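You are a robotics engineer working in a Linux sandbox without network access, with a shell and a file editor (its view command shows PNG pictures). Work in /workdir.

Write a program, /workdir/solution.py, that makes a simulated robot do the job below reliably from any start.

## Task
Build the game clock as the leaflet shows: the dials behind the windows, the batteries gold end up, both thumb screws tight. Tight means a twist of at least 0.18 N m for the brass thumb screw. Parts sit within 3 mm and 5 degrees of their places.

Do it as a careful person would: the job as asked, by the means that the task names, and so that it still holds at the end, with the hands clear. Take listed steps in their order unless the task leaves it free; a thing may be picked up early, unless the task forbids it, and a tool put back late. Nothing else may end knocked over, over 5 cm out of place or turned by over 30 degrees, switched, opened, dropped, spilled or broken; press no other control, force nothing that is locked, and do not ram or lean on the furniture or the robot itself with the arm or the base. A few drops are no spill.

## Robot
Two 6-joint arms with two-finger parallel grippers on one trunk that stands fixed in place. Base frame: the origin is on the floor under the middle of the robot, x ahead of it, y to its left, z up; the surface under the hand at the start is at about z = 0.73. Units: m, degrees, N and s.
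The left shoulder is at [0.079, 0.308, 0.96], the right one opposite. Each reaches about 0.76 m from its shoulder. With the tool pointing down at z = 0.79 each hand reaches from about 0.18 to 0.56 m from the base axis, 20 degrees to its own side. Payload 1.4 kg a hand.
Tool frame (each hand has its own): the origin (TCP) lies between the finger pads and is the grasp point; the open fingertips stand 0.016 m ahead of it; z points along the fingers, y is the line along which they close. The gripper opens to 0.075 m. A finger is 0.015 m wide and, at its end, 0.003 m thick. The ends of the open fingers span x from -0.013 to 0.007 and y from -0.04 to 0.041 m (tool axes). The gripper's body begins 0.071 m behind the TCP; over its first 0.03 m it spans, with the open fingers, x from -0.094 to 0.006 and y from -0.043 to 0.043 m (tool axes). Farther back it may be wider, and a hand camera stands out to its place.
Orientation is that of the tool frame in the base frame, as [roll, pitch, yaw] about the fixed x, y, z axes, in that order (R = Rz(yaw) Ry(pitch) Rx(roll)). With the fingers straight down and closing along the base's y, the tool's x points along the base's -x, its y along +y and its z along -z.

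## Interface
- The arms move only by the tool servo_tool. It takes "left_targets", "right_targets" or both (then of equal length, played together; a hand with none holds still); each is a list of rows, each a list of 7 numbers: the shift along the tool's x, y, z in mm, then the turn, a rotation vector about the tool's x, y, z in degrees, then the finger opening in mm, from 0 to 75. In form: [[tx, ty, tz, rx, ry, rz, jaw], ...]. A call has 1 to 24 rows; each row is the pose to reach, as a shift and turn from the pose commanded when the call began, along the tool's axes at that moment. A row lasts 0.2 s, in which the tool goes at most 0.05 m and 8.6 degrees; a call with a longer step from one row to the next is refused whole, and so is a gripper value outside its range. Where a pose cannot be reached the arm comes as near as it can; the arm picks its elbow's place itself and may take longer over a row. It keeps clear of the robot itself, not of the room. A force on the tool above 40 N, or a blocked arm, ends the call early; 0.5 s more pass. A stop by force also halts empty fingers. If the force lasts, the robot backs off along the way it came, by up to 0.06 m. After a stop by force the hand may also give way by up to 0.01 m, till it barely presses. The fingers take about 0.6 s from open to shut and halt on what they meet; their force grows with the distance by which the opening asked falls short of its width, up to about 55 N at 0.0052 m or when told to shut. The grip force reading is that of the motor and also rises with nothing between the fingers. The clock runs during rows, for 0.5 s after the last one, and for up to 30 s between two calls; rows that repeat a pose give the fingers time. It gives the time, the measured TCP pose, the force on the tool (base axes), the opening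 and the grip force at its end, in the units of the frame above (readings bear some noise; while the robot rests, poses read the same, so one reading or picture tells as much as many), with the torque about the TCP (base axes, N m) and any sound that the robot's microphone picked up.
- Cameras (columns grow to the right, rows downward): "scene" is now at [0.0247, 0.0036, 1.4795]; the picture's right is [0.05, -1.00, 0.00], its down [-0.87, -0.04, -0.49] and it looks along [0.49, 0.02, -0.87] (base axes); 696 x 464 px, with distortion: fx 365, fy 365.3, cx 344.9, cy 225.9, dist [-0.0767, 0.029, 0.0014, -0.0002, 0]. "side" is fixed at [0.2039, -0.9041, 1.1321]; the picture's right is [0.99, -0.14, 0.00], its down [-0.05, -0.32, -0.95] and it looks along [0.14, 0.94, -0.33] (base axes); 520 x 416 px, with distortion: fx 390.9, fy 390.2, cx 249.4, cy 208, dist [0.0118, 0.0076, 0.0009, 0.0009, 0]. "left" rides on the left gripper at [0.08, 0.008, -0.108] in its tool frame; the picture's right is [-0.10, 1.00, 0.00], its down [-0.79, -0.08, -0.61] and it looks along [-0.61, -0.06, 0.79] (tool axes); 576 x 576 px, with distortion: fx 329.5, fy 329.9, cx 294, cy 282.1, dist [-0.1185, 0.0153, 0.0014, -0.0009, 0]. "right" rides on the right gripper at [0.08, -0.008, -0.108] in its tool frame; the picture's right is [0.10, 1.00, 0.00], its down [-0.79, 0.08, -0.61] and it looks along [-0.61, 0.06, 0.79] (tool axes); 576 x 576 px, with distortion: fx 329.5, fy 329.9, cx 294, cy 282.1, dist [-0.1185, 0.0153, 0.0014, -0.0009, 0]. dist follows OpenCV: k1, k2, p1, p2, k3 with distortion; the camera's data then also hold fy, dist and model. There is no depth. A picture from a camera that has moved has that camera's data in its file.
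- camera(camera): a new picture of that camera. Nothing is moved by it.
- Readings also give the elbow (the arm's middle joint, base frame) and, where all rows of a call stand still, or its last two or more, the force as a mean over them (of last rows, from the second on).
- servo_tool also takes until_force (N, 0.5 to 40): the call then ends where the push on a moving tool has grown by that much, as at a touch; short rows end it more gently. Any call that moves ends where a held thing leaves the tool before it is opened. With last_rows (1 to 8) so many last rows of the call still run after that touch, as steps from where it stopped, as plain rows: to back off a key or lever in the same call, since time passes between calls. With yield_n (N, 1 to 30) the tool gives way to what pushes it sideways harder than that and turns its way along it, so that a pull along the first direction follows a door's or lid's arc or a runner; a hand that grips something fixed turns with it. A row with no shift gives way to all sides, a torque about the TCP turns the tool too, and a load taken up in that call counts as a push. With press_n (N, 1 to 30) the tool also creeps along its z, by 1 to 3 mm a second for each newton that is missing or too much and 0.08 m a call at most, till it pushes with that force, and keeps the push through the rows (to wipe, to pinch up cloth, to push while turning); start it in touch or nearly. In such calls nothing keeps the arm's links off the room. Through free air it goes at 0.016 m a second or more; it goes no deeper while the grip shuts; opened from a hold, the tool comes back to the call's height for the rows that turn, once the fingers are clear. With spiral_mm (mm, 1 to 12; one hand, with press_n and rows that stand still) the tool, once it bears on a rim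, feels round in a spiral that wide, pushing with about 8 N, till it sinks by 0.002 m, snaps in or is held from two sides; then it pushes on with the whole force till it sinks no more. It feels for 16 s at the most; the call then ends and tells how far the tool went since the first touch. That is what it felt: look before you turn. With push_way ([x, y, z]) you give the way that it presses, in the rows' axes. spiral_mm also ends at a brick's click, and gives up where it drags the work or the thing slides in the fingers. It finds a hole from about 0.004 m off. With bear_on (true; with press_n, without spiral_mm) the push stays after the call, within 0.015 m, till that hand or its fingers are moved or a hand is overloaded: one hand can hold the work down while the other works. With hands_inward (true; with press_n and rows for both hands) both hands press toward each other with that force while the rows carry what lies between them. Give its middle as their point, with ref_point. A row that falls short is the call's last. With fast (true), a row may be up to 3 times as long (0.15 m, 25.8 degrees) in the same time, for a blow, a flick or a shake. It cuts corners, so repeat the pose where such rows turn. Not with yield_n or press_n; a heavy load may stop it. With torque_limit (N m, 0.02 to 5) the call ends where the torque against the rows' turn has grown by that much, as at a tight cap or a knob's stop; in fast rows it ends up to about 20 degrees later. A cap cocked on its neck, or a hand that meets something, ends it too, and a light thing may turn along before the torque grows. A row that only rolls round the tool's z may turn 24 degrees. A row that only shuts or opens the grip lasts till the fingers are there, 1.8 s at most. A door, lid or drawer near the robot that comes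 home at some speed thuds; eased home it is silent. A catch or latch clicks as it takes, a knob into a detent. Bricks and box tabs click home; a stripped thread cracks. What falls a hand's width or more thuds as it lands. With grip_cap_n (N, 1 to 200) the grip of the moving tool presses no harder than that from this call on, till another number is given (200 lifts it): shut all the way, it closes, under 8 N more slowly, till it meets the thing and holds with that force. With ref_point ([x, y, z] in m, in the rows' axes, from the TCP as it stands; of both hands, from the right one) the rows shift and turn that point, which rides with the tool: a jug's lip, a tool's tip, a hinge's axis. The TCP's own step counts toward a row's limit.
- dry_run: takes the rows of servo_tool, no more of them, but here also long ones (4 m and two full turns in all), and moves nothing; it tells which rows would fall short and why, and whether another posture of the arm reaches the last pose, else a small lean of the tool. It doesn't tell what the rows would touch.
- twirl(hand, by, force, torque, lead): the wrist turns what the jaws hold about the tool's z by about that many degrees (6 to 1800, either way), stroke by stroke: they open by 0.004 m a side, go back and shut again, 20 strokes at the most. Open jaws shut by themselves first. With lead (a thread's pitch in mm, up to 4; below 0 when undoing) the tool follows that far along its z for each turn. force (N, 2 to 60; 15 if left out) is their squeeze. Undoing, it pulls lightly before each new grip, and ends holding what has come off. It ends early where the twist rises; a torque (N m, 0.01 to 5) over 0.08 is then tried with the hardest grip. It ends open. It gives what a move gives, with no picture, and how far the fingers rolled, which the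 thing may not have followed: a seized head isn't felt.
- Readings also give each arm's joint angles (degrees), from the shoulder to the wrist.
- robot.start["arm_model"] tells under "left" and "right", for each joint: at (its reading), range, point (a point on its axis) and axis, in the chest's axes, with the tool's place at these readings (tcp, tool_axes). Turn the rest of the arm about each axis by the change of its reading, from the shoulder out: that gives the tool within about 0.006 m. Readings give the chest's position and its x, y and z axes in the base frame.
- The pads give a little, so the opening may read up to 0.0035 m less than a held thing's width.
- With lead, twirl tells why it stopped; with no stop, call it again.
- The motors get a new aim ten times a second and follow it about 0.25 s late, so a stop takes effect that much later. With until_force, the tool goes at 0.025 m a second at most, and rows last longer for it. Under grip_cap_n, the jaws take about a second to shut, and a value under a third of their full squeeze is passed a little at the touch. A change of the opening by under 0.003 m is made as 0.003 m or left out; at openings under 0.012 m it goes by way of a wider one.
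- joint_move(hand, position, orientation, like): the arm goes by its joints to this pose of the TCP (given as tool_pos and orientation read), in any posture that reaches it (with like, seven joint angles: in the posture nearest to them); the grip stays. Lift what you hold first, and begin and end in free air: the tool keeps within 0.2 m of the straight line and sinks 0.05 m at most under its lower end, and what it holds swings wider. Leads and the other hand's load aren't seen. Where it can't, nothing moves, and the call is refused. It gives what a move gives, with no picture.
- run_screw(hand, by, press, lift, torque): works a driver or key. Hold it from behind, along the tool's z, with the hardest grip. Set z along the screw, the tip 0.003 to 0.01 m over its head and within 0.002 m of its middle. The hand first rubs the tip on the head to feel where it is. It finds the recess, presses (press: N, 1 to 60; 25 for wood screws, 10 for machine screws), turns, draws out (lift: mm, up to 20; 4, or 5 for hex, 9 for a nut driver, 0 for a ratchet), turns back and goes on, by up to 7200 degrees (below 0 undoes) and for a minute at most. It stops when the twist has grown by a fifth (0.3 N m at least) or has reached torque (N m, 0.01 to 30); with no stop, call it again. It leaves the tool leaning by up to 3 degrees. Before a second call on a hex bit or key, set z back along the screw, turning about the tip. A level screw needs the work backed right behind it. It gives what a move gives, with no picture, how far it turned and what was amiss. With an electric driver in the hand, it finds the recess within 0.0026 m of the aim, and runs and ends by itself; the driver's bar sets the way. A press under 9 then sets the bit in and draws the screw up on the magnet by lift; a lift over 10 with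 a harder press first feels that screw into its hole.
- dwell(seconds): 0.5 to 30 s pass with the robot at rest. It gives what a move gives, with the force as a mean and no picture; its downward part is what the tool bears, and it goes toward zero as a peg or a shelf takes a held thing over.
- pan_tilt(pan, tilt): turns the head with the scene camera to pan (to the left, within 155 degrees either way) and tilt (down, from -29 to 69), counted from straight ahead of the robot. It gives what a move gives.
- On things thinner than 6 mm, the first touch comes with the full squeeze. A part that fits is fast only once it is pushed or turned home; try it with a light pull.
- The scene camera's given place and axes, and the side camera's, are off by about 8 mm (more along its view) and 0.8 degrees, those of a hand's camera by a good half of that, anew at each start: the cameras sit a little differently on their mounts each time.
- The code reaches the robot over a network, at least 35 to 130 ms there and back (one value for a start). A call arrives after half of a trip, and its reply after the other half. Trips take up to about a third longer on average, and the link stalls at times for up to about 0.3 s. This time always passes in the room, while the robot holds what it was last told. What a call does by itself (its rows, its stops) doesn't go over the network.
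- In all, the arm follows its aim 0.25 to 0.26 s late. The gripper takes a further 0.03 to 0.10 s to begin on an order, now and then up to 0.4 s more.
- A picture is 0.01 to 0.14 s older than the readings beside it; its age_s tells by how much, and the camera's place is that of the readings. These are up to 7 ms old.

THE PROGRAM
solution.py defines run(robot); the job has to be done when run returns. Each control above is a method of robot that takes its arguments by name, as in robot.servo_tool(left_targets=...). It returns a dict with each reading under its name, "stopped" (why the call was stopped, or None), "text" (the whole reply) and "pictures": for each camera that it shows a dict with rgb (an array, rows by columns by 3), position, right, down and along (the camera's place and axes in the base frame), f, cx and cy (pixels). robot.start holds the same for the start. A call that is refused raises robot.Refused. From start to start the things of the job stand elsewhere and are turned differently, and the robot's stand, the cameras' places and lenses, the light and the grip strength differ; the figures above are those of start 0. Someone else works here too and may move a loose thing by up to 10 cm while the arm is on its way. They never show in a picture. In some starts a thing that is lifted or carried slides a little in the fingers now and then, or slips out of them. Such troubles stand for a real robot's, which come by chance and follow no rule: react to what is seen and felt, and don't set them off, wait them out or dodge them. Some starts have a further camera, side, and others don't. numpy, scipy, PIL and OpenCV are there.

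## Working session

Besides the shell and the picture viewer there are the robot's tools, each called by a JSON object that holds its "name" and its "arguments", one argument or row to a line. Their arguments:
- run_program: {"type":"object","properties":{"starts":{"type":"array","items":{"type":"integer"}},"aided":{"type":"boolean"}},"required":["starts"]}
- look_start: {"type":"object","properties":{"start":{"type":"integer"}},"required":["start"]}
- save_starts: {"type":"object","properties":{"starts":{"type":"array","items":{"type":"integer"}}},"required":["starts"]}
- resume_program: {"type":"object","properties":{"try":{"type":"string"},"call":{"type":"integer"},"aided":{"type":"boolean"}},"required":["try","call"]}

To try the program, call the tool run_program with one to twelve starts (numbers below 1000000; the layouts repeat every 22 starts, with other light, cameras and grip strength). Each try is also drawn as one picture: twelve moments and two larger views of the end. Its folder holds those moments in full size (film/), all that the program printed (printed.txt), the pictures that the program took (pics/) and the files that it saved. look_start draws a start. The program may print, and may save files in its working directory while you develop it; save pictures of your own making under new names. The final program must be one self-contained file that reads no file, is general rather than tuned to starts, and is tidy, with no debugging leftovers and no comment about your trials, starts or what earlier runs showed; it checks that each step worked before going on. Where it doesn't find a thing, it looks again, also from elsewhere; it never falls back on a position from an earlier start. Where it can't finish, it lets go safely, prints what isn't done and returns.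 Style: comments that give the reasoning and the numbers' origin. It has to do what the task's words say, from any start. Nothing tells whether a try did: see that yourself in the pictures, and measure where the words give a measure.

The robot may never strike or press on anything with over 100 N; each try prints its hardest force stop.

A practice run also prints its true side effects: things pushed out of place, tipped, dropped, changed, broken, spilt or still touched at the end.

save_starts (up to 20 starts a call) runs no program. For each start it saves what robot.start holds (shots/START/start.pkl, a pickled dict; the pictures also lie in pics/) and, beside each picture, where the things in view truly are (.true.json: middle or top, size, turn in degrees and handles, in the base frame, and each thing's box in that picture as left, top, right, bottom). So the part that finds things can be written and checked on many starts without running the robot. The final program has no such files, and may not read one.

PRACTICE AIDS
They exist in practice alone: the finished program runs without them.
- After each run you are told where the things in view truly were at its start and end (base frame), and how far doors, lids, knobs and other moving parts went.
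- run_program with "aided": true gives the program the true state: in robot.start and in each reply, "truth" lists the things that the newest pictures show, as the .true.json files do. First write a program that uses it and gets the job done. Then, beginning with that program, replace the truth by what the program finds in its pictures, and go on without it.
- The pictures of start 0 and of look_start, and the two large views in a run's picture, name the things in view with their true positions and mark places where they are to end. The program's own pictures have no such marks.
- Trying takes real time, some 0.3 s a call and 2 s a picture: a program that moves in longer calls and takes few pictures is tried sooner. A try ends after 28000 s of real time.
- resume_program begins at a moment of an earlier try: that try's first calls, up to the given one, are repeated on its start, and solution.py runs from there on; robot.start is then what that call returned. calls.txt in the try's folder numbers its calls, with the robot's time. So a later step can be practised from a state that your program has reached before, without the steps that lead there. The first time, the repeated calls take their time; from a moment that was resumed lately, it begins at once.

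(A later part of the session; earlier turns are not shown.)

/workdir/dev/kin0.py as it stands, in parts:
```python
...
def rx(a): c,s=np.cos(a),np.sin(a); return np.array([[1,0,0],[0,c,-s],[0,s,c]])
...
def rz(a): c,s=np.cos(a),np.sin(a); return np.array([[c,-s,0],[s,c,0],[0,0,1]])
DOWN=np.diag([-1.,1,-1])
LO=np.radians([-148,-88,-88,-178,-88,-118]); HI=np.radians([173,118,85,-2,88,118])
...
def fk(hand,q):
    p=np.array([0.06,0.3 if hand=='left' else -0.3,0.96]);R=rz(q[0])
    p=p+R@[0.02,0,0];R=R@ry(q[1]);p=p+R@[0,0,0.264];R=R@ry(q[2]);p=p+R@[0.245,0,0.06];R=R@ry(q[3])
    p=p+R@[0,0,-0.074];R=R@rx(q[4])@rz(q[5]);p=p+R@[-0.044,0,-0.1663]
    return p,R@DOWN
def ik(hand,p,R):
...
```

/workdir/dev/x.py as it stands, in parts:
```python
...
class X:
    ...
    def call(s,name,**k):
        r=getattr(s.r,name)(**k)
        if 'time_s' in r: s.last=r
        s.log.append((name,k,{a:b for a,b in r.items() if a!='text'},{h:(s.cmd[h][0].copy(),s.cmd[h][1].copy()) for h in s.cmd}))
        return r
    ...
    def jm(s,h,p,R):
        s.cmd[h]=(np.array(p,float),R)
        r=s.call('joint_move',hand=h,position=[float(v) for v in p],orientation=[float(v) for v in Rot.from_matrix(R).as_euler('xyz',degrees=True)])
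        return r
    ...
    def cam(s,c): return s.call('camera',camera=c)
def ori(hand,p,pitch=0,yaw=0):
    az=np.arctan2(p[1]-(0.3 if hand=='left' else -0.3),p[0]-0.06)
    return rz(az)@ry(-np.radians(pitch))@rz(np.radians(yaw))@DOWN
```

View /workdir/v/a.png

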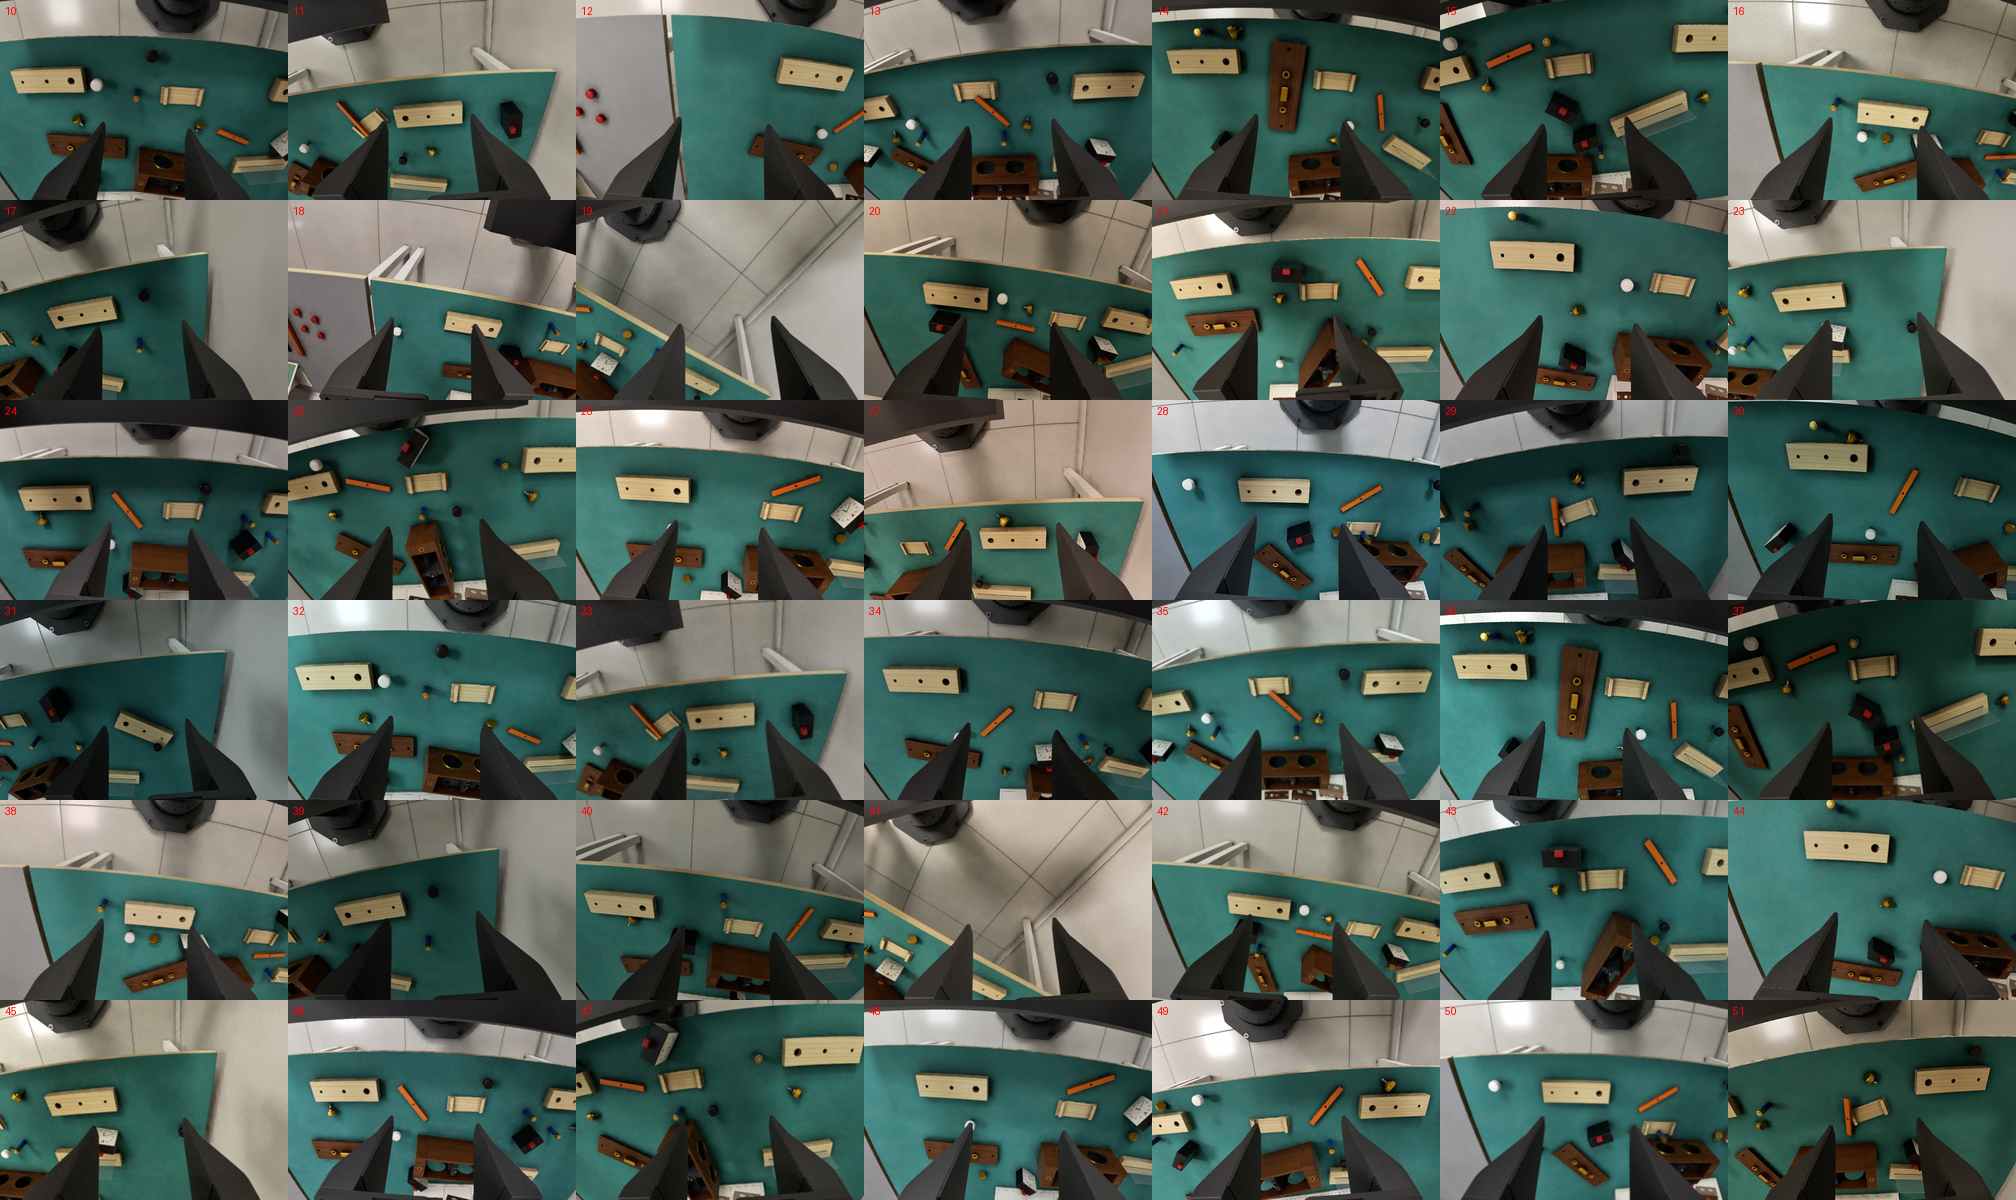

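```bash
cd /workdir; mkdir -p src; cat > dev/geo0.py <<'EOF'
import numpy as np, cv2, pickle, json
from scipy.spatial.transform import Rotation as Rot
from scipy.optimize import least_squares
from kin0 import *
np.set_printoptions(precision=4,suppress=True,linewidth=200)
def pose(R=None,p=(0,0,0)):
    T=np.eye(4); T[:3,3]=p
    if R is not None: T[:3,:3]=R
    return T
def inv(T): return pose(T[:3,:3].T,-T[:3,:3].T@T[:3,3])
def ap(T,P): return np.asarray(P)@T[:3,:3].T+T[:3,3]
def exp6(v): return pose(Rot.from_rotvec(v[3:]).as_matrix(),v[:3])
def log6(T): return np.r_[T[:3,3],Rot.from_matrix(T[:3,:3]).as_rotvec()]
def camT(p):
    R=np.array([p['right'],p['down'],p['along']]).T; U,_,V=np.linalg.svd(R); return pose(U@V,p['position'])
def proj(p,P):
    P=np.asarray(P,float); x=P[...,0]/P[...,2];y=P[...,1]/P[...,2];k1,k2,p1,p2,k3=p['dist'];r=x*x+y*y;g=1+r*(k1+r*(k2+r*k3))
    return np.stack([p['f']*(x*g+2*p1*x*y+p2*(r+2*x*x))+p['cx'],p['fy']*(y*g+p1*(r+2*y*y)+2*p2*x*y)+p['cy']],-1)
def rays(p,uv):
    K=np.array([[p['f'],0,p['cx']],[0,p['fy'],p['cy']],[0,0,1]])
    xy=cv2.undistortPointsIter(np.asarray(uv,float).reshape(-1,1,2),K,np.array(p['dist'],float),None,None,(3,30,1e-9)).reshape(-1,2)
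    return np.c_[xy,np.ones(len(xy))]
def load(run):
    import glob
    d=glob.glob(f'/workdir/runs/{run}*')[0]; S,L=pickle.load(open(d+'/log.pkl','rb')); out=[];last=S
    for name,k,r,cmd in L:
        if 'time_s' in r: last=r
        if name=='camera': out.append((k['camera'],r['pictures'][k['camera']],last))
    return S,L,out
def toolT(r,h): return pose(Rot.from_euler('xyz',r[h+'_orientation'],degrees=True).as_matrix(),r[h+'_tool_pos'])
def zoom(img,box,s,g=None,pts=(),step=10):
    im=cv2.resize(img[box[1]:box[3],box[0]:box[2]],None,fx=s,fy=s,interpolation=cv2.INTER_CUBIC)
    if g: im=np.clip((im/g[0])**g[1]*255,0,255).astype(np.uint8)
    im=np.ascontiguousarray(im)
    for u,v in pts: cv2.circle(im,(int(round(((u-box[0]+.5)*s-.5)*16)),int(round(((v-box[1]+.5)*s-.5)*16))),14,(255,0,255),-1,cv2.LINE_AA,4)
    return im
def save(f,im): cv2.imwrite('/workdir/v/'+f+'.png',np.ascontiguousarray(im[...,::-1]))
EOF
cat > dev/t1.py <<'EOF'
from geo0 import *
S,L,P=load('004')
for h,p,r in P[:3]+P[-2:]:
    print(h,inv(toolT(r,h))@camT(p))
# rough hand labels of outer corners: case frame x along length (x=-y base), y to the back, z up
lab={2:{(-.108,-.036,.104):(503,192),(.108,-.036,.104):(96,235),(-.108,-.036,0):(437,136),(.108,-.036,0):(148,168),(-.108,.036,.104):(477,297),(.108,.036,.104):(132,333)},
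 1:{(-.108,-.036,.104):(486,216),(.108,-.036,.104):(118,255),(-.108,-.036,0):(428,156),(.108,-.036,0):(166,186),(-.108,.036,.104):(462,307)},
 5:{(-.108,-.036,.104):(267,110),(-.108,.036,.104):(429,95),(.108,-.036,.104):(309,398),(-.108,-.036,0):(277,86),(-.108,.036,0):(381,77)},
 7:{(-.108,-.036,.104):(483,258),(.108,-.036,.104):(116,290),(-.108,-.036,0):(436,143),(.108,-.036,0):(146,173)}}
Tc=pose(rz(np.radians(-91)),[.49,.108,.73])
for i,d in lab.items():
    h,p,r=P[i];X=ap(Tc,list(d));uv=np.array(list(d.values()))
    T0=camT(p);f=lambda v:(proj(p,ap(inv(T0@exp6(v)),X))-uv).ravel()
    s=least_squares(f,np.zeros(6));T=T0@exp6(s.x)
    print(i,np.abs(s.fun).max(),(T[:3,3]-T0[:3,3])*1000,Rot.from_matrix(T[:3,:3]@T0[:3,:3].T).as_rotvec(degrees=True))
EOF
cd dev; python3 t1.py
```

```text
left [[-0.0988 -0.7862 -0.61    0.0798]
 [ 0.9951 -0.0772 -0.0617  0.0084]
 [ 0.0014 -0.6131  0.79   -0.1082]
 [ 0.      0.      0.      1.    ]]
left [[-0.0983 -0.7865 -0.6097  0.0799]
 [ 0.9952 -0.0778 -0.0601  0.0082]
 [-0.0002 -0.6126  0.7904 -0.1081]
 [ 0.      0.      0.      1.    ]]
left [[-0.098  -0.7862 -0.6102  0.0797]
 [ 0.9952 -0.0773 -0.0603  0.0084]
 [ 0.0003 -0.6131  0.79   -0.1081]
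 [ 0.      0.      0.      1.    ]]
right [[ 0.0967 -0.787  -0.6093  0.0794]
 [ 0.9953  0.0768  0.0587 -0.0082]
 [ 0.0006 -0.6121  0.7908 -0.1088]
 [ 0.      0.      0.      1.    ]]
right [[ 0.096  -0.7869 -0.6096  0.0794]
 [ 0.9954  0.0767  0.0577 -0.0077]
 [ 0.0014 -0.6123  0.7906 -0.1089]
 [ 0.      0.      0.      1.    ]]
2 7.816259008303831 [-4.6868 -3.9596  2.1513] [ 1.9403  0.2093 -1.0292]
1 2.093842894317845 [-9.0538  1.7247  3.8571] [ 0.6768 -0.8109 -2.101 ]
5 1.1924622353658947 [5.2605 0.1537 8.324 ] [ 0.7258 -0.6063 -2.0613]
7 2.2711805231584776 [-8.3115  4.515   5.0324] [ 0.7534  0.0922 -1.4443]
```

```bash
cd /workdir; cat > dev/edge0.py <<'EOF'
from geo0 import *
from scipy.ndimage import map_coordinates
COL={'table':(30,90,85),'wood':(70,38,20),'pine':(175,155,112),'brass':(135,100,18),'orange':(145,58,16),'red':(135,28,28),'blue':(8,28,75),'black':(16,16,18),'grey':(32,34,38),'white':(180,180,175),'steel':(90,90,88),'hole':(6,6,6),'hand':(40,40,39),'glass':(55,100,105)}
NAMES=list(COL); CI={n:i for i,n in enumerate(NAMES)}; RGB=np.array([COL[n] for n in NAMES],float)
MIX=np.array([[1,-.5,-.5],[0,.87,-.87],[.2,.2,.2]])
def box(c,x,y,z):
    b=np.array([x,y,z],float)/1000; return ('box',pose(None,b.mean(1)),np.abs(b[:,1]-b[:,0])/2,CI[c])
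def cyl(c,r,z,at=(0,0),axis='z'):
    z=np.array(z,float)/1000;a=np.array(at)/1000
    T=pose(None,[a[0],a[1],z.mean()]) if axis=='z' else pose(rx(np.pi/2),[a[0],z.mean(),a[1]])
    return ('cyl',T,np.array([r/1000,r/1000,abs(z[1]-z[0])/2]),CI[c])
def cast(prims,D):
    """prims in camera frame"""
    n=len(D);best=np.full(n,np.inf);col=np.zeros(n,int);N=np.zeros((n,3))
    for kind,T,h,c in prims:
        R=T[:3,:3];o=-R.T@T[:3,3];d=D@R;d=np.where(np.abs(d)<1e-12,1e-12,d)
        lo=(-np.sign(d)*h-o)/d;hi=(np.sign(d)*h-o)/d
        if kind=='cyl':
            a=d[:,0]**2+d[:,1]**2;b=d[:,0]*o[0]+d[:,1]*o[1];q=b*b-a*(o[0]**2+o[1]**2-h[0]**2);s=np.sqrt(np.maximum(q,0))
            lo[:,0]=lo[:,1]=(-b-s)/a;hi[:,0]=hi[:,1]=np.where(q>0,(-b+s)/a,-np.inf)
        t=lo.max(1);k=np.flatnonzero((t<hi.min(1))&(t>0)&(t<best))
        if not len(k): continue
        f=lo[k].argmax(1);nn=np.eye(3)[f]*-np.sign(d[k])
        if kind=='cyl': side=f<2;nn[side]=((o+d[k]*t[k,None])*[1,1,0]/h[0])[side]
        best[k]=t[k];col[k]=c;N[k]=nn@R.T
    return best,col,N
def edges(prim,eye,step,counts=None):
    kind,T,h,c=prim;P=[];Dr=[];cn=[]
    def cnt(L,m):
        n=counts[len(cn)] if counts else max(m,int(L/step)); cn.append(n); return n
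    def seg(a,b):
        n=cnt(np.linalg.norm(b-a),1);s=(np.arange(n)+.5)/n;P.append(a+s[:,None]*(b-a));Dr.append(np.tile((b-a)/np.linalg.norm(b-a),(n,1)))
    if kind=='box':
        for k in range(3):
            for s1 in(-1,1):
                for s2 in(-1,1):
                    a=np.roll([-1,s1,s2],k)*h;b=np.roll([1,s1,s2],k)*h;seg(a,b)
    else:
        for z in(-h[2],h[2]):
            n=cnt(2*np.pi*h[0],10);a=(np.arange(n)+.5)/n*2*np.pi;P.append(np.c_[h[0]*np.cos(a),h[0]*np.sin(a),np.full(n,z)]);Dr.append(np.c_[-np.sin(a),np.cos(a),0*a])
        e=ap(inv(T),eye);a0=np.arctan2(e[1],e[0]);da=np.arccos(min(1,h[0]/np.hypot(e[0],e[1])))
        for a in(a0-da,a0+da): seg(np.array([h[0]*np.cos(a),h[0]*np.sin(a),-h[2]]),np.array([h[0]*np.cos(a),h[0]*np.sin(a),h[2]]))
    return ap(T,np.vstack(P)),np.vstack(Dr)@T[:3,:3].T,cn
def moved(prims,T): return [(k,T@t,h,c) for k,t,h,c in prims]
def measure(p,feat,mask,prims,others,reach,px=4):
    """prims, others in camera frame. returns counts, idx, uv target, normal, weight"""
    dist=np.mean([np.linalg.norm(t[:3,3]) for _,t,_,_ in prims]);E=[edges(q,np.zeros(3),dist*px/p['f']) for q in prims]
    P=np.vstack([e[0] for e in E]);Dr=np.vstack([e[1] for e in E]);idx=np.arange(len(P))
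    ok=(P[:,2]>.02)&(np.hypot(P[:,0],P[:,1])<1.45*P[:,2]);P,Dr,idx=P[ok],Dr[ok],idx[ok]
    uv=proj(p,P);H,W=mask.shape;ok=(uv>3).all(1)&(uv[:,0]<W-4)&(uv[:,1]<H-4);P,Dr,idx,uv=P[ok],Dr[ok],idx[ok],uv[ok]
    ok=~mask[uv[:,1].round().astype(int),uv[:,0].round().astype(int)];P,Dr,idx,uv=P[ok],Dr[ok],idx[ok],uv[ok]
    side=np.cross(P,Dr);side/=np.linalg.norm(side,axis=1)[:,None]+1e-12;ray=P/P[:,2:]
    off=side*1.3/p['f'];n=len(P)
    t,c,N=cast(prims+others,np.vstack([ray,ray-off,ray+off]));t=t.reshape(3,n);c=c.reshape(3,n);N=N.reshape(3,n,3)
    vis=t[0]>P[:,2]-.0006
    crease=((N[1]*N[2]).sum(1)<.8)|(np.abs(np.nan_to_num(np.minimum(t[1],9)-np.minimum(t[2],9)))>.006)
    ok=vis&((c[1]!=c[2])|crease)
    P,Dr,idx,uv,side,c=P[ok],Dr[ok],idx[ok],uv[ok],side[ok],c[:,ok]
    tg=proj(p,P+Dr*1e-4)-uv;tg/=np.linalg.norm(tg,axis=1)[:,None]+1e-12;nr=np.c_[-tg[:,1],tg[:,0]]
    nr*=np.sign(((proj(p,P+side*1e-4)-uv)*nr).sum(1))[:,None]
    s=np.arange(-reach-1.5,reach+1.6,.5)
    prof=0
    for a in(-1.2,0,1.2):
        Q=(uv[:,None]+s[None,:,None]*nr[:,None]+a*tg[:,None]).astype(np.float32)
        prof=prof+cv2.remap(feat,Q[...,0],Q[...,1],cv2.INTER_LINEAR,borderMode=cv2.BORDER_REPLICATE)/3
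    g=prof[:,4:]-prof[:,:-4];s=s[2:-2]
    d=(RGB[c[2]]-RGB[c[1]])@MIX.T;same=c[1]==c[2];d[same]=(RGB[c[1]]@MIX.T)[same];d/=np.linalg.norm(d,axis=1)[:,None]
    sc=np.einsum('nsk,nk->ns',g,d);sc[same]=np.abs(sc[same])
    k=(sc[:,1:-1]*np.exp(-.5*(s[1:-1]/(reach*.8))**2)*((sc[:,1:-1]>=sc[:,:-2])&(sc[:,1:-1]>=sc[:,2:]))).argmax(1)+1;r=np.arange(len(k))
    a,b,cc=sc[r,k-1],sc[r,k],sc[r,k+1];at=s[k]+.25*np.clip((a-cc)/np.minimum(a-2*b+cc,-1e-6),-1,1)
    w=np.clip((b-2.5)/15,0,1)*(b>=a)*(b>=cc)
    return [e[2] for e in E],idx,uv+at[:,None]*nr,nr,w,uv
def feats(p): return (cv2.GaussianBlur(p['rgb'].astype(np.float32),(0,0),.7)@MIX.T).astype(np.float32)
def handmask(h):
    m=np.zeros((576,576),np.uint8)
    pts=[(207,253),(218,262),(222,410),(290,405),(385,400),(368,242),(382,242),(460,315),(525,405),(525,576),(70,576),(70,405),(180,280)]
    if h=='right': pts=[(200,230),(212,236),(200,400),(355,400),(362,246),(378,246),(500,400),(500,576),(40,576),(40,385),(120,305)]
    cv2.fillPoly(m,[np.array(pts)],1);return cv2.dilate(m,np.ones((9,9)))>0
def points(prims,counts): return np.vstack([edges(q,np.zeros(3),1,c)[0] for q,c in zip(prims,counts)])
def fit6(p,feat,mask,model,T,reaches=(25,14,8,4,3,2)):
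    """T: object in camera"""
    for reach in reaches:
        pr=moved(model,T);cn,idx,tg,nr,w,uv=measure(p,feat,mask,pr,[],reach)
        X=ap(inv(T),points(pr,cn)[idx]);T0=T
        f=lambda v:np.r_[((proj(p,ap(T0@exp6(v),X))-tg)*nr).sum(1)*np.sqrt(w),v*[100,100,100,10,10,10]]
        s=least_squares(f,np.zeros(6),loss='cauchy',f_scale=max(.5,reach/6),max_nfev=15);T=T0@exp6(s.x)
    return T,s.fun[:-6],w
EOF
cat > dev/t2.py <<'EOF'
from edge0 import *
D0=dict(L=108,yf=-35.5,yb=35.5,H=104,ix=82,wf=6,wb=6,sx=95,sy=1,rr=6,rh=3,wx=42,wz=46,wr=27,wi=24.5)
def case(d):
    m=[box('wood',(-d['L'],d['L']),(d['yf'],d['yf']+d['wf']),(0,d['H'])),box('wood',(-d['L'],d['L']),(d['yb']-d['wb'],d['yb']),(0,d['H'])),box('grey',(-d['ix'],d['ix']),(-29,29),(0,70)),box('grey',(-d['ix'],d['ix']),(d['yf']+d['wf'],d['yf']+d['wf']+.3),(0,95))]
    for s in(-1,1):
        m+=[box('wood',(s*d['ix'],s*d['L']),(d['yf'],d['yb']),(0,d['H'])),cyl('brass',d['rr'],(90,d['H']+.05),(s*d['sx'],d['sy'])),cyl('hole',d['rh'],(90,d['H']+.1),(s*d['sx'],d['sy']))]
    return m
if __name__=='__main__':
    S,L,P=load('004');Tc=pose(rz(np.radians(-91)),[.49,.108,.73]);ims=[]
    V=[]
    for i in [0,1,2,3,4,5,6,7]:
        h,p,r=P[i];F=feats(p);M=handmask(h)
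        T,res,w=fit6(p,F,M,case(D0),inv(camT(p))@Tc);V.append([p,F,M,T]);print(i,len(res),np.median(np.abs(res)))
    keys=[k for k in D0 if k not in('L','yf','wx','wz','wr','wi')];d=dict(D0)
    for reach in(5,3,2):
        Ms=[measure(p,F,M,moved(case(d),T),[],reach) for p,F,M,T in V]
        def f(v):
            dd=dict(d);dd.update({k:d[k]+a for k,a in zip(keys,v)});m=case(dd);o=[]
            for j,((p,F,M,T),(cn,idx,tg,nr,w,uv)) in enumerate(zip(V,Ms)):
                X=points(moved(m,T@exp6(v[len(keys)+6*j:][:6]/1000)),cn)[idx];o.append(((proj(p,X)-tg)*nr).sum(1)*np.sqrt(w))
            return np.concatenate(o)
        s=least_squares(f,np.zeros(len(keys)+6*len(V)),loss='cauchy',f_scale=.6,max_nfev=5)
        d.update({k:d[k]+a for k,a in zip(keys,s.x)})
        for j,v in enumerate(V): v[3]=v[3]@exp6(s.x[len(keys)+6*j:][:6]/1000)
        print({k:round(float(a),2) for k,a in d.items()},np.median(np.abs(s.fun)))
    pickle.dump([(p,T) for p,F,M,T in V],open('V4.pkl','wb'))
    for p,F,M,T in V:
        C=Tc@inv(T);T0=camT(p);print((C[:3,3]-T0[:3,3])*1000,Rot.from_matrix(C[:3,:3]@T0[:3,:3].T).as_rotvec(degrees=True))
    save('a',np.hstack([zoom(V[j][0]['rgb'],b,2.2,(130,.7),measure(*V[j][:3],moved(case(d),V[j][3]),[],2)[5]) for j,b in[(2,(80,0,520,400)),(5,(230,0,450,400))]]))
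EOF
cd dev; time python3 t2.py
```

```text
0 378 0.12060360397105303
1 575 0.18468475467086856
2 671 0.16044880453839985
3 672 0.1385726540436615
4 601 0.31361503638514154
5 739 0.27244117851320193
6 619 0.08872482752457117
7 484 0.24997420133103732
{'L': 108.0, 'yf': -35.5, 'yb': 35.87, 'H': 102.78, 'ix': 82.16, 'wf': 5.64, 'wb': 5.82, 'sx': 95.25, 'sy': 0.33, 'rr': 5.59, 'rh': 2.78, 'wx': 42.0, 'wz': 46.0, 'wr': 27.0, 'wi': 24.5} 0.1779786857451815
{'L': 108.0, 'yf': -35.5, 'yb': 36.06, 'H': 102.26, 'ix': 82.16, 'wf': 5.53, 'wb': 5.91, 'sx': 95.3, 'sy': 0.32, 'rr': 5.64, 'rh': 2.81, 'wx': 42.0, 'wz': 46.0, 'wr': 27.0, 'wi': 24.5} 0.123095780643667
{'L': 108.0, 'yf': -35.5, 'yb': 36.1, 'H': 102.21, 'ix': 82.16, 'wf': 5.51, 'wb': 5.92, 'sx': 95.31, 'sy': 0.32, 'rr': 5.64, 'rh': 2.82, 'wx': 42.0, 'wz': 46.0, 'wr': 27.0, 'wi': 24.5} 0.10797498872057176
[-9.349   4.2822 -0.0346] [ 0.3858 -1.4761 -1.6001]
[-9.7472  2.44   -0.2089] [ 0.4251 -1.4669 -1.8163]
[-9.9056  2.2637 -0.1054] [ 0.4914 -1.4505 -1.8391]
[-8.931   2.9981 -0.0628] [ 0.3126 -1.6107 -1.8371]
[1.1962 4.9256 1.5621] [-0.3442 -2.4883 -1.5108]
[3.8182 1.9317 3.0905] [ 0.121  -1.3692 -1.8009]
[-12.1627  -6.2691   1.7148] [ 0.0703 -1.2089 -2.0628]
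[-9.9559  4.14   -1.0757] [ 0.7065 -1.2357 -1.2749]
real	0m22.687s
user	0m23.776s
sys	0m0.173s
```

View /workdir/v/a.png

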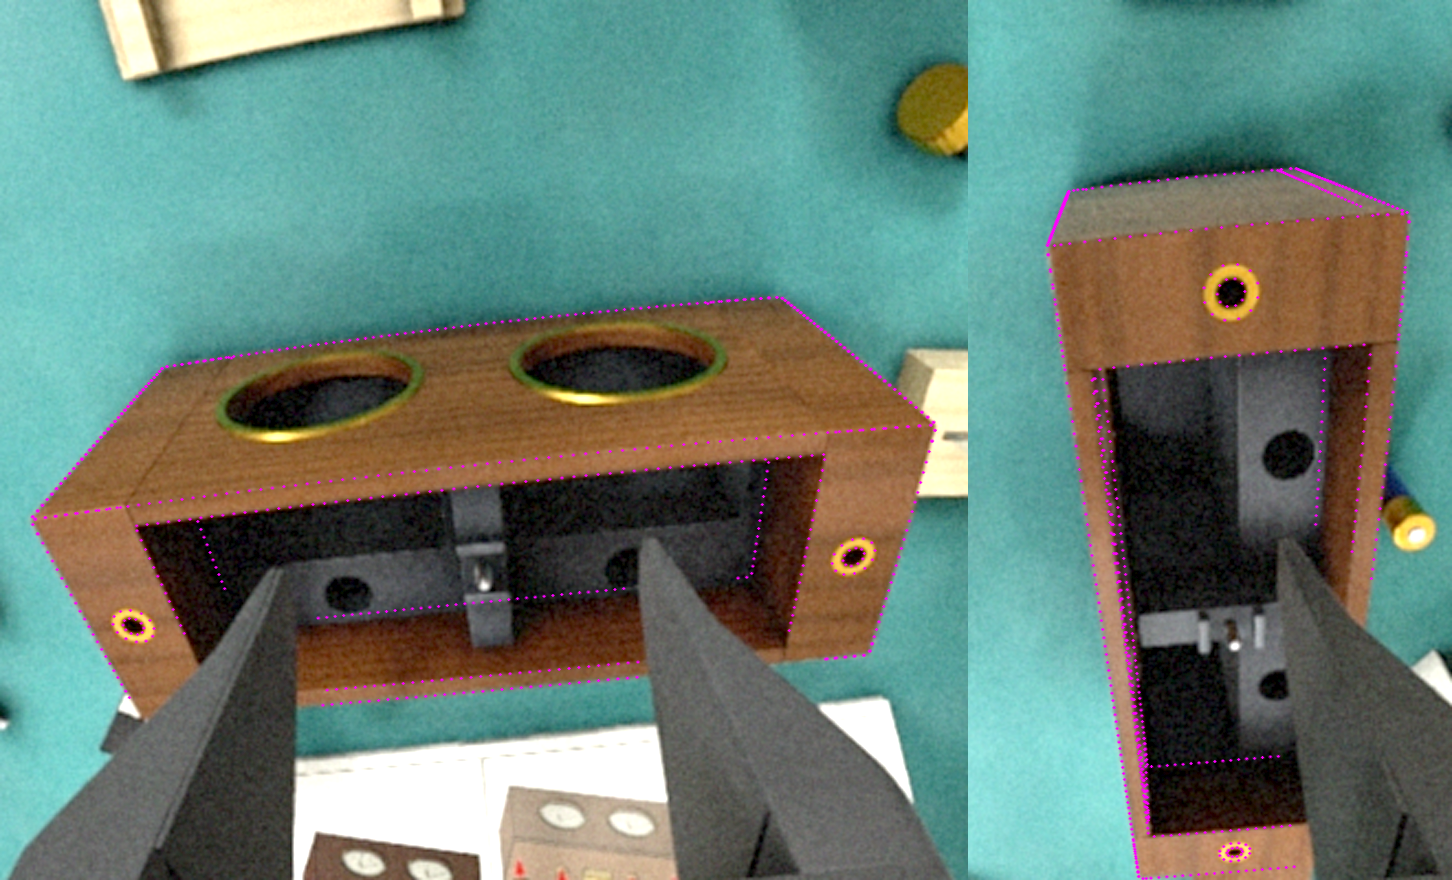

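```bash
cd /workdir; cat >> dev/x.py <<'EOF'
def _goq(s,h,q,jaw=None,hold=0,rate=7,**k):
    p0,R0=s.cmd[h]; q0=ik(h,p0,R0)
    if jaw is not None: s.jaw[h]=jaw
    n=1
    while True:
        P=[fk(h,q0+(q-q0)*i/n) for i in range(n+1)]
        if all(np.linalg.norm(a[0]-b[0])<.04 and Rot.from_matrix(a[1].T@b[1]).magnitude()<np.radians(rate) for a,b in zip(P,P[1:])): break
        n+=1
    P=P[1:]+[P[-1]]*hold
    while P:
        p0,R0=s.cmd[h]; part,P=P[:24],P[24:]
        rows=[[float(v) for v in np.r_[R0.T@(p-p0)*1000,Rot.from_matrix(R0.T@R).as_rotvec(degrees=True),s.jaw[h]]] for p,R in part]
        s.cmd[h]=part[-1]; r=s.call('servo_tool',**{h+'_targets':rows},**k)
    return r
X.goq=_goq
CAMT={'left':np.array([[-0.0985,-0.7863,-0.61,0.0798],[0.9951,-0.0774,-0.0607,0.0083],[0.0005,-0.613,0.79,-0.1081],[0,0,0,1]]),'right':np.array([[0.0965,-0.787,-0.6093,0.0795],[0.9953,0.0768,0.0585,-0.008],[0.001,-0.6122,0.7907,-0.1087],[0,0,0,1]])}
def incam(h,p,R,P):
    c=CAMT[h];v=c[:3,:3].T@(R.T@(np.array(P)-p)-c[:3,3]);return v[:2]/max(v[2],1e-3)*329.5+[294,282],v[2]
EOF
cat > solution.py <<'EOF'
import sys; sys.path.insert(0,'/workdir/dev')
from x import *
def run(robot):
    x=X(robot); rng=np.random.default_rng(1); t0=time.time()
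    try:
        x.jm('right',[0.28,-0.4,0.98],DOWN); x.jm('left',[0.3,0.35,0.98],DOWN)
        for h,tg in [('left',[0.49,0.108,0.8]),('right',[0.49,0.108,0.8])]:
            q=ik(h,*x.cmd[h]); qs=[]
            while len(qs)<22:
                p=np.array([rng.uniform(.25,.56),rng.uniform(-.1,.4) if h=='left' else rng.uniform(-.25,.15),rng.uniform(.9,1.03)])
                R=ori(h,p,rng.uniform(-10,35),rng.uniform(-115,115))@rx(rng.uniform(-.4,.4)); qq=ik(h,p,R)
                if qq is None or np.any(qq<LO+.06) or np.any(qq>HI-.06) or qq[2]<-1.1: continue
                uv,d=incam(h,p,R,tg)
                if not(130<uv[0]<450 and 90<uv[1]<250 and .13<d<.45): continue
                qs.append(qq)
            for i in range(22):
                j=int(np.argmin([np.abs(a-q).max() for a in qs])); q=qs.pop(j)
                x.goq(h,q); x.cam(h)
                if i%4==0:
                    d=rng.choice([-1,1],6)*.035
                    x.goq(h,q+d,hold=1); x.goq(h,q,hold=1); x.cam(h); x.goq(h,q-d,hold=1); x.goq(h,q,hold=1); x.cam(h)
            x.goq(h,ik(h,np.array([0.28,0.38 if h=='left' else -.3,0.98]),DOWN))
        print('real',time.time()-t0)
    finally: x.save()
EOF
```

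```text
(no output)
```

{"name": "run_program", "arguments": {
  "starts": [4,26,48]
}}

```text
start 4: the program ran to its end; ended at 144 s after 165 calls; force stops 0; side effects: none; picture: runs/006_start4/film.png
truly, at the start (base frame, m): wooden clock case middle [0.49, 0.108, 0.782], turned -91.0 degrees; clear dial pane middle [0.512, 0.359, 0.778], turned -95.0 degrees; clock movement middle [0.32, 0.229, 0.768], turned -27.0 degrees; blue battery middle [0.249, 0.305, 0.755], turned -123.0 degrees; black clock plunger middle [0.581, 0.224, 0.75], turned -90.0 degrees; clock movement middle [0.589, -0.026, 0.768], turned -131.0 degrees; blue battery middle [0.56, 0.104, 0.755], turned -31.0 degrees; white clock plunger middle [0.401, -0.19, 0.75], turned 169.0 degrees; orange rocker bar middle [0.277, 0.084, 0.734], turned 117.0 degrees; wooden clock top middle [0.509, -0.229, 0.745], turned -90.0 degrees; brass thumb screw middle [0.405, 0.265, 0.739], turned 79.0 degrees; brass thumb screw middle [0.605, -0.164, 0.739], turned -30.0 degrees; rocker rest middle [0.345, 0.07, 0.736], turned -90.0 degrees; small parts holder middle [0.31, -0.23, 0.741], turned -90.0 degrees; small parts holder middle [0.31, 0.37, 0.741], turned -90.0 degrees; pane holder middle [0.513, 0.359, 0.74], turned -95.0 degrees
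truly, at the end (base frame, m): wooden clock case middle [0.49, 0.108, 0.782], turned -91.0 degrees; clear dial pane middle [0.512, 0.359, 0.778], turned -95.0 degrees; clock movement middle [0.32, 0.229, 0.768], turned -27.0 degrees; blue battery middle [0.249, 0.305, 0.755], turned -123.0 degrees; black clock plunger middle [0.581, 0.224, 0.75], turned -90.0 degrees; clock movement middle [0.589, -0.026, 0.768], turned -131.0 degrees; blue battery middle [0.56, 0.104, 0.755], turned -31.0 degrees; white clock plunger middle [0.401, -0.19, 0.75], turned 169.0 degrees; orange rocker bar middle [0.277, 0.084, 0.734], turned 117.0 degrees; wooden clock top middle [0.509, -0.229, 0.745], turned -90.0 degrees; brass thumb screw middle [0.405, 0.265, 0.739], turned 79.0 degrees; brass thumb screw middle [0.605, -0.164, 0.739], turned -30.0 degrees; small parts holder middle [0.31, 0.37, 0.741], turned -90.0 degrees; small parts holder middle [0.31, -0.23, 0.741], turned -90.0 degrees; pane holder middle [0.513, 0.359, 0.74], turned -95.0 degrees; rocker rest middle [0.345, 0.07, 0.736], turned -90.0 degrees
real 119.5587158203125

start 26: the program ran to its end; ended at 136 s after 165 calls; force stops 0; side effects: none; picture: runs/006_start26/film.png
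truly, at the start (base frame, m): wooden clock case middle [0.49, 0.108, 0.782], turned -91.0 degrees; clear dial pane middle [0.512, 0.359, 0.778], turned -95.0 degrees; clock movement middle [0.32, 0.229, 0.768], turned -27.0 degrees; blue battery middle [0.249, 0.305, 0.755], turned -123.0 degrees; black clock plunger middle [0.581, 0.224, 0.75], turned -90.0 degrees; clock movement middle [0.589, -0.026, 0.768], turned -131.0 degrees; blue battery middle [0.56, 0.104, 0.755], turned -31.0 degrees; white clock plunger middle [0.401, -0.19, 0.75], turned 169.0 degrees; orange rocker bar middle [0.277, 0.084, 0.734], turned 117.0 degrees; wooden clock top middle [0.509, -0.229, 0.745], turned -90.0 degrees; brass thumb screw middle [0.405, 0.265, 0.739], turned 79.0 degrees; brass thumb screw middle [0.605, -0.164, 0.739], turned -30.0 degrees; small parts holder middle [0.31, 0.37, 0.741], turned -90.0 degrees; small parts holder middle [0.31, -0.23, 0.741], turned -90.0 degrees; rocker rest middle [0.345, 0.07, 0.736], turned -90.0 degrees; pane holder middle [0.513, 0.359, 0.74], turned -95.0 degrees
truly, at the end (base frame, m): wooden clock case middle [0.49, 0.108, 0.782], turned -91.0 degrees; clear dial pane middle [0.512, 0.359, 0.778], turned -95.0 degrees; clock movement middle [0.32, 0.229, 0.768], turned -27.0 degrees; blue battery middle [0.249, 0.305, 0.755], turned -123.0 degrees; black clock plunger middle [0.581, 0.224, 0.75], turned -90.0 degrees; clock movement middle [0.589, -0.026, 0.768], turned -131.0 degrees; blue battery middle [0.56, 0.104, 0.755], turned -31.0 degrees; white clock plunger middle [0.401, -0.19, 0.75], turned 169.0 degrees; orange rocker bar middle [0.277, 0.084, 0.734], turned 117.0 degrees; wooden clock top middle [0.509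, -0.229, 0.745], turned -90.0 degrees; brass thumb screw middle [0.405, 0.265, 0.739], turned 79.0 degrees; brass thumb screw middle [0.605, -0.164, 0.739], turned -30.0 degrees; small parts holder middle [0.31, 0.37, 0.741], turned -90.0 degrees; small parts holder middle [0.31, -0.23, 0.741], turned -90.0 degrees; pane holder middle [0.513, 0.359, 0.74], turned -95.0 degrees; rocker rest middle [0.345, 0.07, 0.736], turned -90.0 degrees
real 114.35376119613647

start 48: the program ran to its end; ended at 136 s after 165 calls; force stops 0; side effects: none; picture: runs/006_start48/film.png
truly, at the start (base frame, m): wooden clock case middle [0.49, 0.108, 0.782], turned -91.0 degrees; clear dial pane middle [0.512, 0.359, 0.778], turned -95.0 degrees; clock movement middle [0.32, 0.229, 0.768], turned -27.0 degrees; blue battery middle [0.249, 0.305, 0.755], turned -123.0 degrees; black clock plunger middle [0.581, 0.224, 0.75], turned -90.0 degrees; clock movement middle [0.589, -0.026, 0.768], turned -131.0 degrees; blue battery middle [0.56, 0.104, 0.755], turned -31.0 degrees; white clock plunger middle [0.401, -0.19, 0.75], turned 169.0 degrees; orange rocker bar middle [0.277, 0.084, 0.734], turned 117.0 degrees; wooden clock top middle [0.509, -0.229, 0.745], turned -90.0 degrees; brass thumb screw middle [0.405, 0.265, 0.739], turned 79.0 degrees; brass thumb screw middle [0.605, -0.164, 0.739], turned -30.0 degrees; small parts holder middle [0.31, 0.37, 0.741], turned -90.0 degrees; small parts holder middle [0.31, -0.23, 0.741], turned -90.0 degrees; rocker rest middle [0.345, 0.07, 0.736], turned -90.0 degrees; pane holder middle [0.513, 0.359, 0.74], turned -95.0 degrees
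truly, at the end (base frame, m): wooden clock case middle [0.49, 0.108, 0.782], turned -91.0 degrees; clear dial pane middle [0.512, 0.359, 0.778], turned -95.0 degrees; clock movement middle [0.32, 0.229, 0.768], turned -27.0 degrees; blue battery middle [0.249, 0.305, 0.755], turned -123.0 degrees; black clock plunger middle [0.581, 0.224, 0.75], turned -90.0 degrees; clock movement middle [0.589, -0.026, 0.768], turned -131.0 degrees; blue battery middle [0.56, 0.104, 0.755], turned -31.0 degrees; white clock plunger middle [0.401, -0.19, 0.75], turned 169.0 degrees; orange rocker bar middle [0.277, 0.084, 0.734], turned 117.0 degrees; wooden clock top middle [0.509, -0.229, 0.745], turned -90.0 degrees; brass thumb screw middle [0.405, 0.265, 0.739], turned 79.0 degrees; brass thumb screw middle [0.605, -0.164, 0.739], turned -30.0 degrees; small parts holder middle [0.31, 0.37, 0.741], turned -90.0 degrees; small parts holder middle [0.31, -0.23, 0.741], turned -90.0 degrees; pane holder middle [0.513, 0.359, 0.74], turned -95.0 degrees; rocker rest middle [0.345, 0.07, 0.736], turned -90.0 degrees
real 114.17092370986938
```

```bash
ls /workdir/runs
```

```text
003_start0
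004_start4
006_start26
006_start4
006_start48
```

```bash
cd /workdir/dev; cat > t3.py <<'EOF'
from geo0 import *
for run in ['006_start4','006_start26','006_start48']:
    S,L,P=load(run)
    for h in['left','right']:
        E=[];Dq=[];prev=None;H=[];Q=[]
        for name,k,r,cmd in L:
            if name!='servo_tool' or h+'_targets' not in k: continue
            qc=ik(h,*cmd[h]);qm=qn(h,r[h+'_joint angles'])
            if prev is not None: E.append(np.degrees(qm-qc));Dq.append(np.degrees(qc-prev));H.append(k[h+'_targets'][-1]==k[h+'_targets'][-2] if len(k[h+'_targets'])>1 else False);Q.append(qc)
            prev=qm
        E=np.array(E);Dq=np.array(Dq);H=np.array(H)
        print(run,h)
        for nm,m in[('long',~H),('short',H)]:
            print('  ',nm,' | '.join('%5.2f(%.2f) %5.2f(%.2f)'%(E[m&(Dq[:,j]>1.2),j].mean(),E[m&(Dq[:,j]>1.2),j].std(),E[m&(Dq[:,j]<-1.2),j].mean(),E[m&(Dq[:,j]<-1.2),j].std()) for j in range(6)))
EOF
python3 t3.py
cat > t4.py <<'EOF'
from edge0 import *
from t2 import case,D0
import sys
D0.update(yf=-35.8,yb=35.8,H=102.5,ix=82.1,wf=5.6,wb=5.8,sx=95.2,sy=0,rr=5.6,rh=2.8)
def coarse(p,M,model,T):
    im=cv2.GaussianBlur(p['rgb'].astype(np.float32),(0,0),1)+6;a=np.log(im[...,0]/im[...,1]);wood=((a>.25)&(im[...,0]<150)&(im[...,0]>25)).astype(np.float32);teal=(a<-.35).astype(np.float32)
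    g=np.mgrid[-60:636:3,-60:636:3];uv=np.c_[g[1].ravel(),g[0].ravel()];t,c,N=cast(moved(model,T),rays(p,uv));c=c.reshape(g[0].shape);t=t.reshape(c.shape)
    W=(c==CI['wood']).astype(np.float32);A=np.isfinite(t).astype(np.float32);ring=cv2.dilate(A,np.ones((5,5)))-A
    f=lambda x:np.ascontiguousarray((x*~M)[::3,::3])
    sc=cv2.matchTemplate(W-ring,f(wood),cv2.TM_CCORR)-cv2.matchTemplate(A-ring*.5,f(teal),cv2.TM_CCORR)
    i,j=np.unravel_index(sc.argmax(),sc.shape);du=(20-j)*3;dv=(20-i)*3
    u=proj(p,T[:3,3]+T[:3,2]*.06);r=rays(p,[u,u+[du,dv]]);r/=np.linalg.norm(r,axis=1)[:,None]
    return pose(Rot.from_rotvec(np.cross(r[0],r[1])).as_matrix())@T
if __name__=='__main__':
  Tc=pose(rz(np.radians(-91)),[.49,.108,.7315]);m=case(D0)
  for run in sys.argv[1:]:
    S,L,P=load(run);out=[]
    for h,p,r in P:
        F=feats(p);M=handmask(h);T=coarse(p,M,m,inv(camT(p))@Tc)
        T,res,w=fit6(p,F,M,m,T,(12,8,5,3,2));out.append((h,{k:v for k,v in p.items() if k!='rgb'},r,T,np.median(np.abs(res[w>.3])),(w>.3).mean(),len(w)))
    pickle.dump(out,open(f'{run}.pnp','wb'));print(run,np.round([o[4] for o in out],2))
EOF
export OMP_NUM_THREADS=1 OPENBLAS_NUM_THREADS=1; time (python3 t4.py 006_start4 006_start48 & python3 t4.py 006_start26; wait)
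```

```text
006_start4 left
   long -0.23(0.20)  0.29(0.21) | -0.59(0.26)  0.41(0.22) | -0.52(0.24)  0.92(0.33) | -0.61(0.37)  0.58(0.17) | -0.51(0.18)  0.37(0.15) | -0.44(0.26)  0.31(0.12)
   short -0.19(0.17)  0.34(0.15) | -0.60(0.17)  0.61(0.36) | -0.71(0.37)  0.77(0.31) | -0.37(0.38)  0.57(0.21) | -0.60(0.19)  0.38(0.15) | -0.42(0.21)  0.26(0.20)
006_start4 right
   long -0.19(0.09)  0.27(0.15) | -0.74(0.27)  0.90(0.26) | -0.57(0.58)  0.63(0.57) | -0.48(0.44)  0.27(0.38) | -0.44(0.15)  0.37(0.19) | -0.51(0.11)  0.35(0.19)
   short -0.16(0.16)  0.25(0.15) | -0.64(0.21)  0.72(0.39) | -0.37(0.59)  0.77(0.40) | -0.46(0.35)  0.52(0.23) | -0.45(0.18)  0.34(0.18) | -0.38(0.18)  0.35(0.17)
006_start26 left
   long -0.15(0.30)  0.42(0.13) | -0.62(0.44)  0.44(0.30) | -0.52(0.31)  0.88(0.31) | -0.45(0.29)  0.53(0.21) | -0.62(0.19)  0.40(0.19) | -0.49(0.25)  0.27(0.20)
   short -0.17(0.25)  0.45(0.24) | -0.65(0.26)  0.74(0.25) | -0.58(0.21)  0.73(0.35) | -0.39(0.23)  0.53(0.25) | -0.58(0.30)  0.41(0.07) | -0.47(0.27)  0.17(0.21)
006_start26 right
   long -0.11(0.31)  0.25(0.14) | -0.71(0.19)  0.65(0.56) | -0.56(0.39)  0.75(0.18) | -0.44(0.25)  0.32(0.57) | -0.43(0.15)  0.38(0.14) | -0.39(0.17)  0.34(0.26)
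   short -0.24(0.20)  0.22(0.29) | -0.67(0.31)  0.57(0.45) | -0.31(0.27)  1.04(0.38) | -0.56(0.26)  0.49(0.30) | -0.49(0.26)  0.43(0.11) | -0.36(0.31)  0.37(0.15)
006_start48 left
   long -0.32(0.19)  0.32(0.21) | -0.56(0.26)  0.47(0.32) | -0.76(0.23)  0.55(0.26) | -0.39(0.31)  0.68(0.31) | -0.48(0.23)  0.43(0.18) | -0.42(0.22)  0.28(0.21)
   short -0.21(0.19)  0.27(0.17) | -0.59(0.37)  0.64(0.39) | -0.66(0.37)  0.69(0.34) | -0.36(0.26)  0.48(0.23) | -0.51(0.16)  0.39(0.14) | -0.36(0.19)  0.28(0.23)
006_start48 right
   long -0.16(0.13)  0.22(0.15) | -0.96(0.27)  0.74(0.24) | -0.47(0.43)  0.93(0.45) | -0.47(0.32)  0.33(0.49) | -0.46(0.16)  0.37(0.21) | -0.50(0.17)  0.39(0.24)
   short -0.23(0.12)  0.22(0.12) | -0.55(0.24)  0.73(0.37) | -0.35(0.49)  0.57(0.39) | -0.44(0.26)  0.50(0.43) | -0.49(0.12)  0.44(0.12) | -0.35(0.17)  0.39(0.16)
006_start26 [0.28 0.25 0.28 0.2  0.23 0.16 0.15 0.25 0.16 0.3  0.24 0.26 0.24 0.21 0.19 0.19 0.15 0.23 0.18 0.15 0.15 0.15 0.18 0.16 0.2  0.24 0.22 0.28 0.23 0.2  0.18 0.29 0.29 0.28 0.2  0.71 0.65 0.21 0.15
 0.15 0.11 0.14 0.11 0.11 0.18 0.2  0.21 0.2  0.18 0.17 0.13 0.21 0.17 0.18 0.19 0.15 0.17 0.13 0.11 0.1  0.14 0.18 0.14 0.14 0.2  0.14 0.27 0.37]
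006_start4 [0.26 0.22 0.24 0.18 0.2  0.11 0.18 0.24 0.14 0.24 0.21 0.23 0.19 0.16 0.23 0.16 0.14 0.15 0.15 0.13 0.16 0.13 0.14 0.16 0.18 0.23 0.23 0.21 0.18 0.17 0.15 0.26 0.24 0.13 0.67 0.71 0.58 0.22 0.15
 0.12 0.11 0.11 0.1  0.13 0.17 0.2  0.17 0.19 0.21 0.16 0.11 0.17 0.16 0.17 0.17 0.13 0.15 0.12 0.14 0.12 0.13 0.14 0.13 0.13 0.18 0.14 0.25 0.47]
006_start48 [0.22 0.22 0.22 0.2  0.19 0.09 0.13 0.19 0.12 0.26 0.21 0.22 0.19 0.19 0.25 0.18 0.18 0.12 0.14 0.14 0.15 0.12 0.11 0.17 0.2  0.21 0.23 0.21 0.18 0.18 0.3  0.26 0.28 0.19 0.62 0.61 0.63 0.26 0.21
 0.13 0.15 0.14 0.14 0.12 0.21 0.2  0.19 0.19 0.18 0.19 0.16 0.22 0.18 0.17 0.2  0.13 0.14 0.15 0.14 0.14 0.14 0.19 0.18 0.15 0.17 0.14 0.22 0.18]
real	0m30.610s
user	0m43.772s
sys	0m1.963s
```

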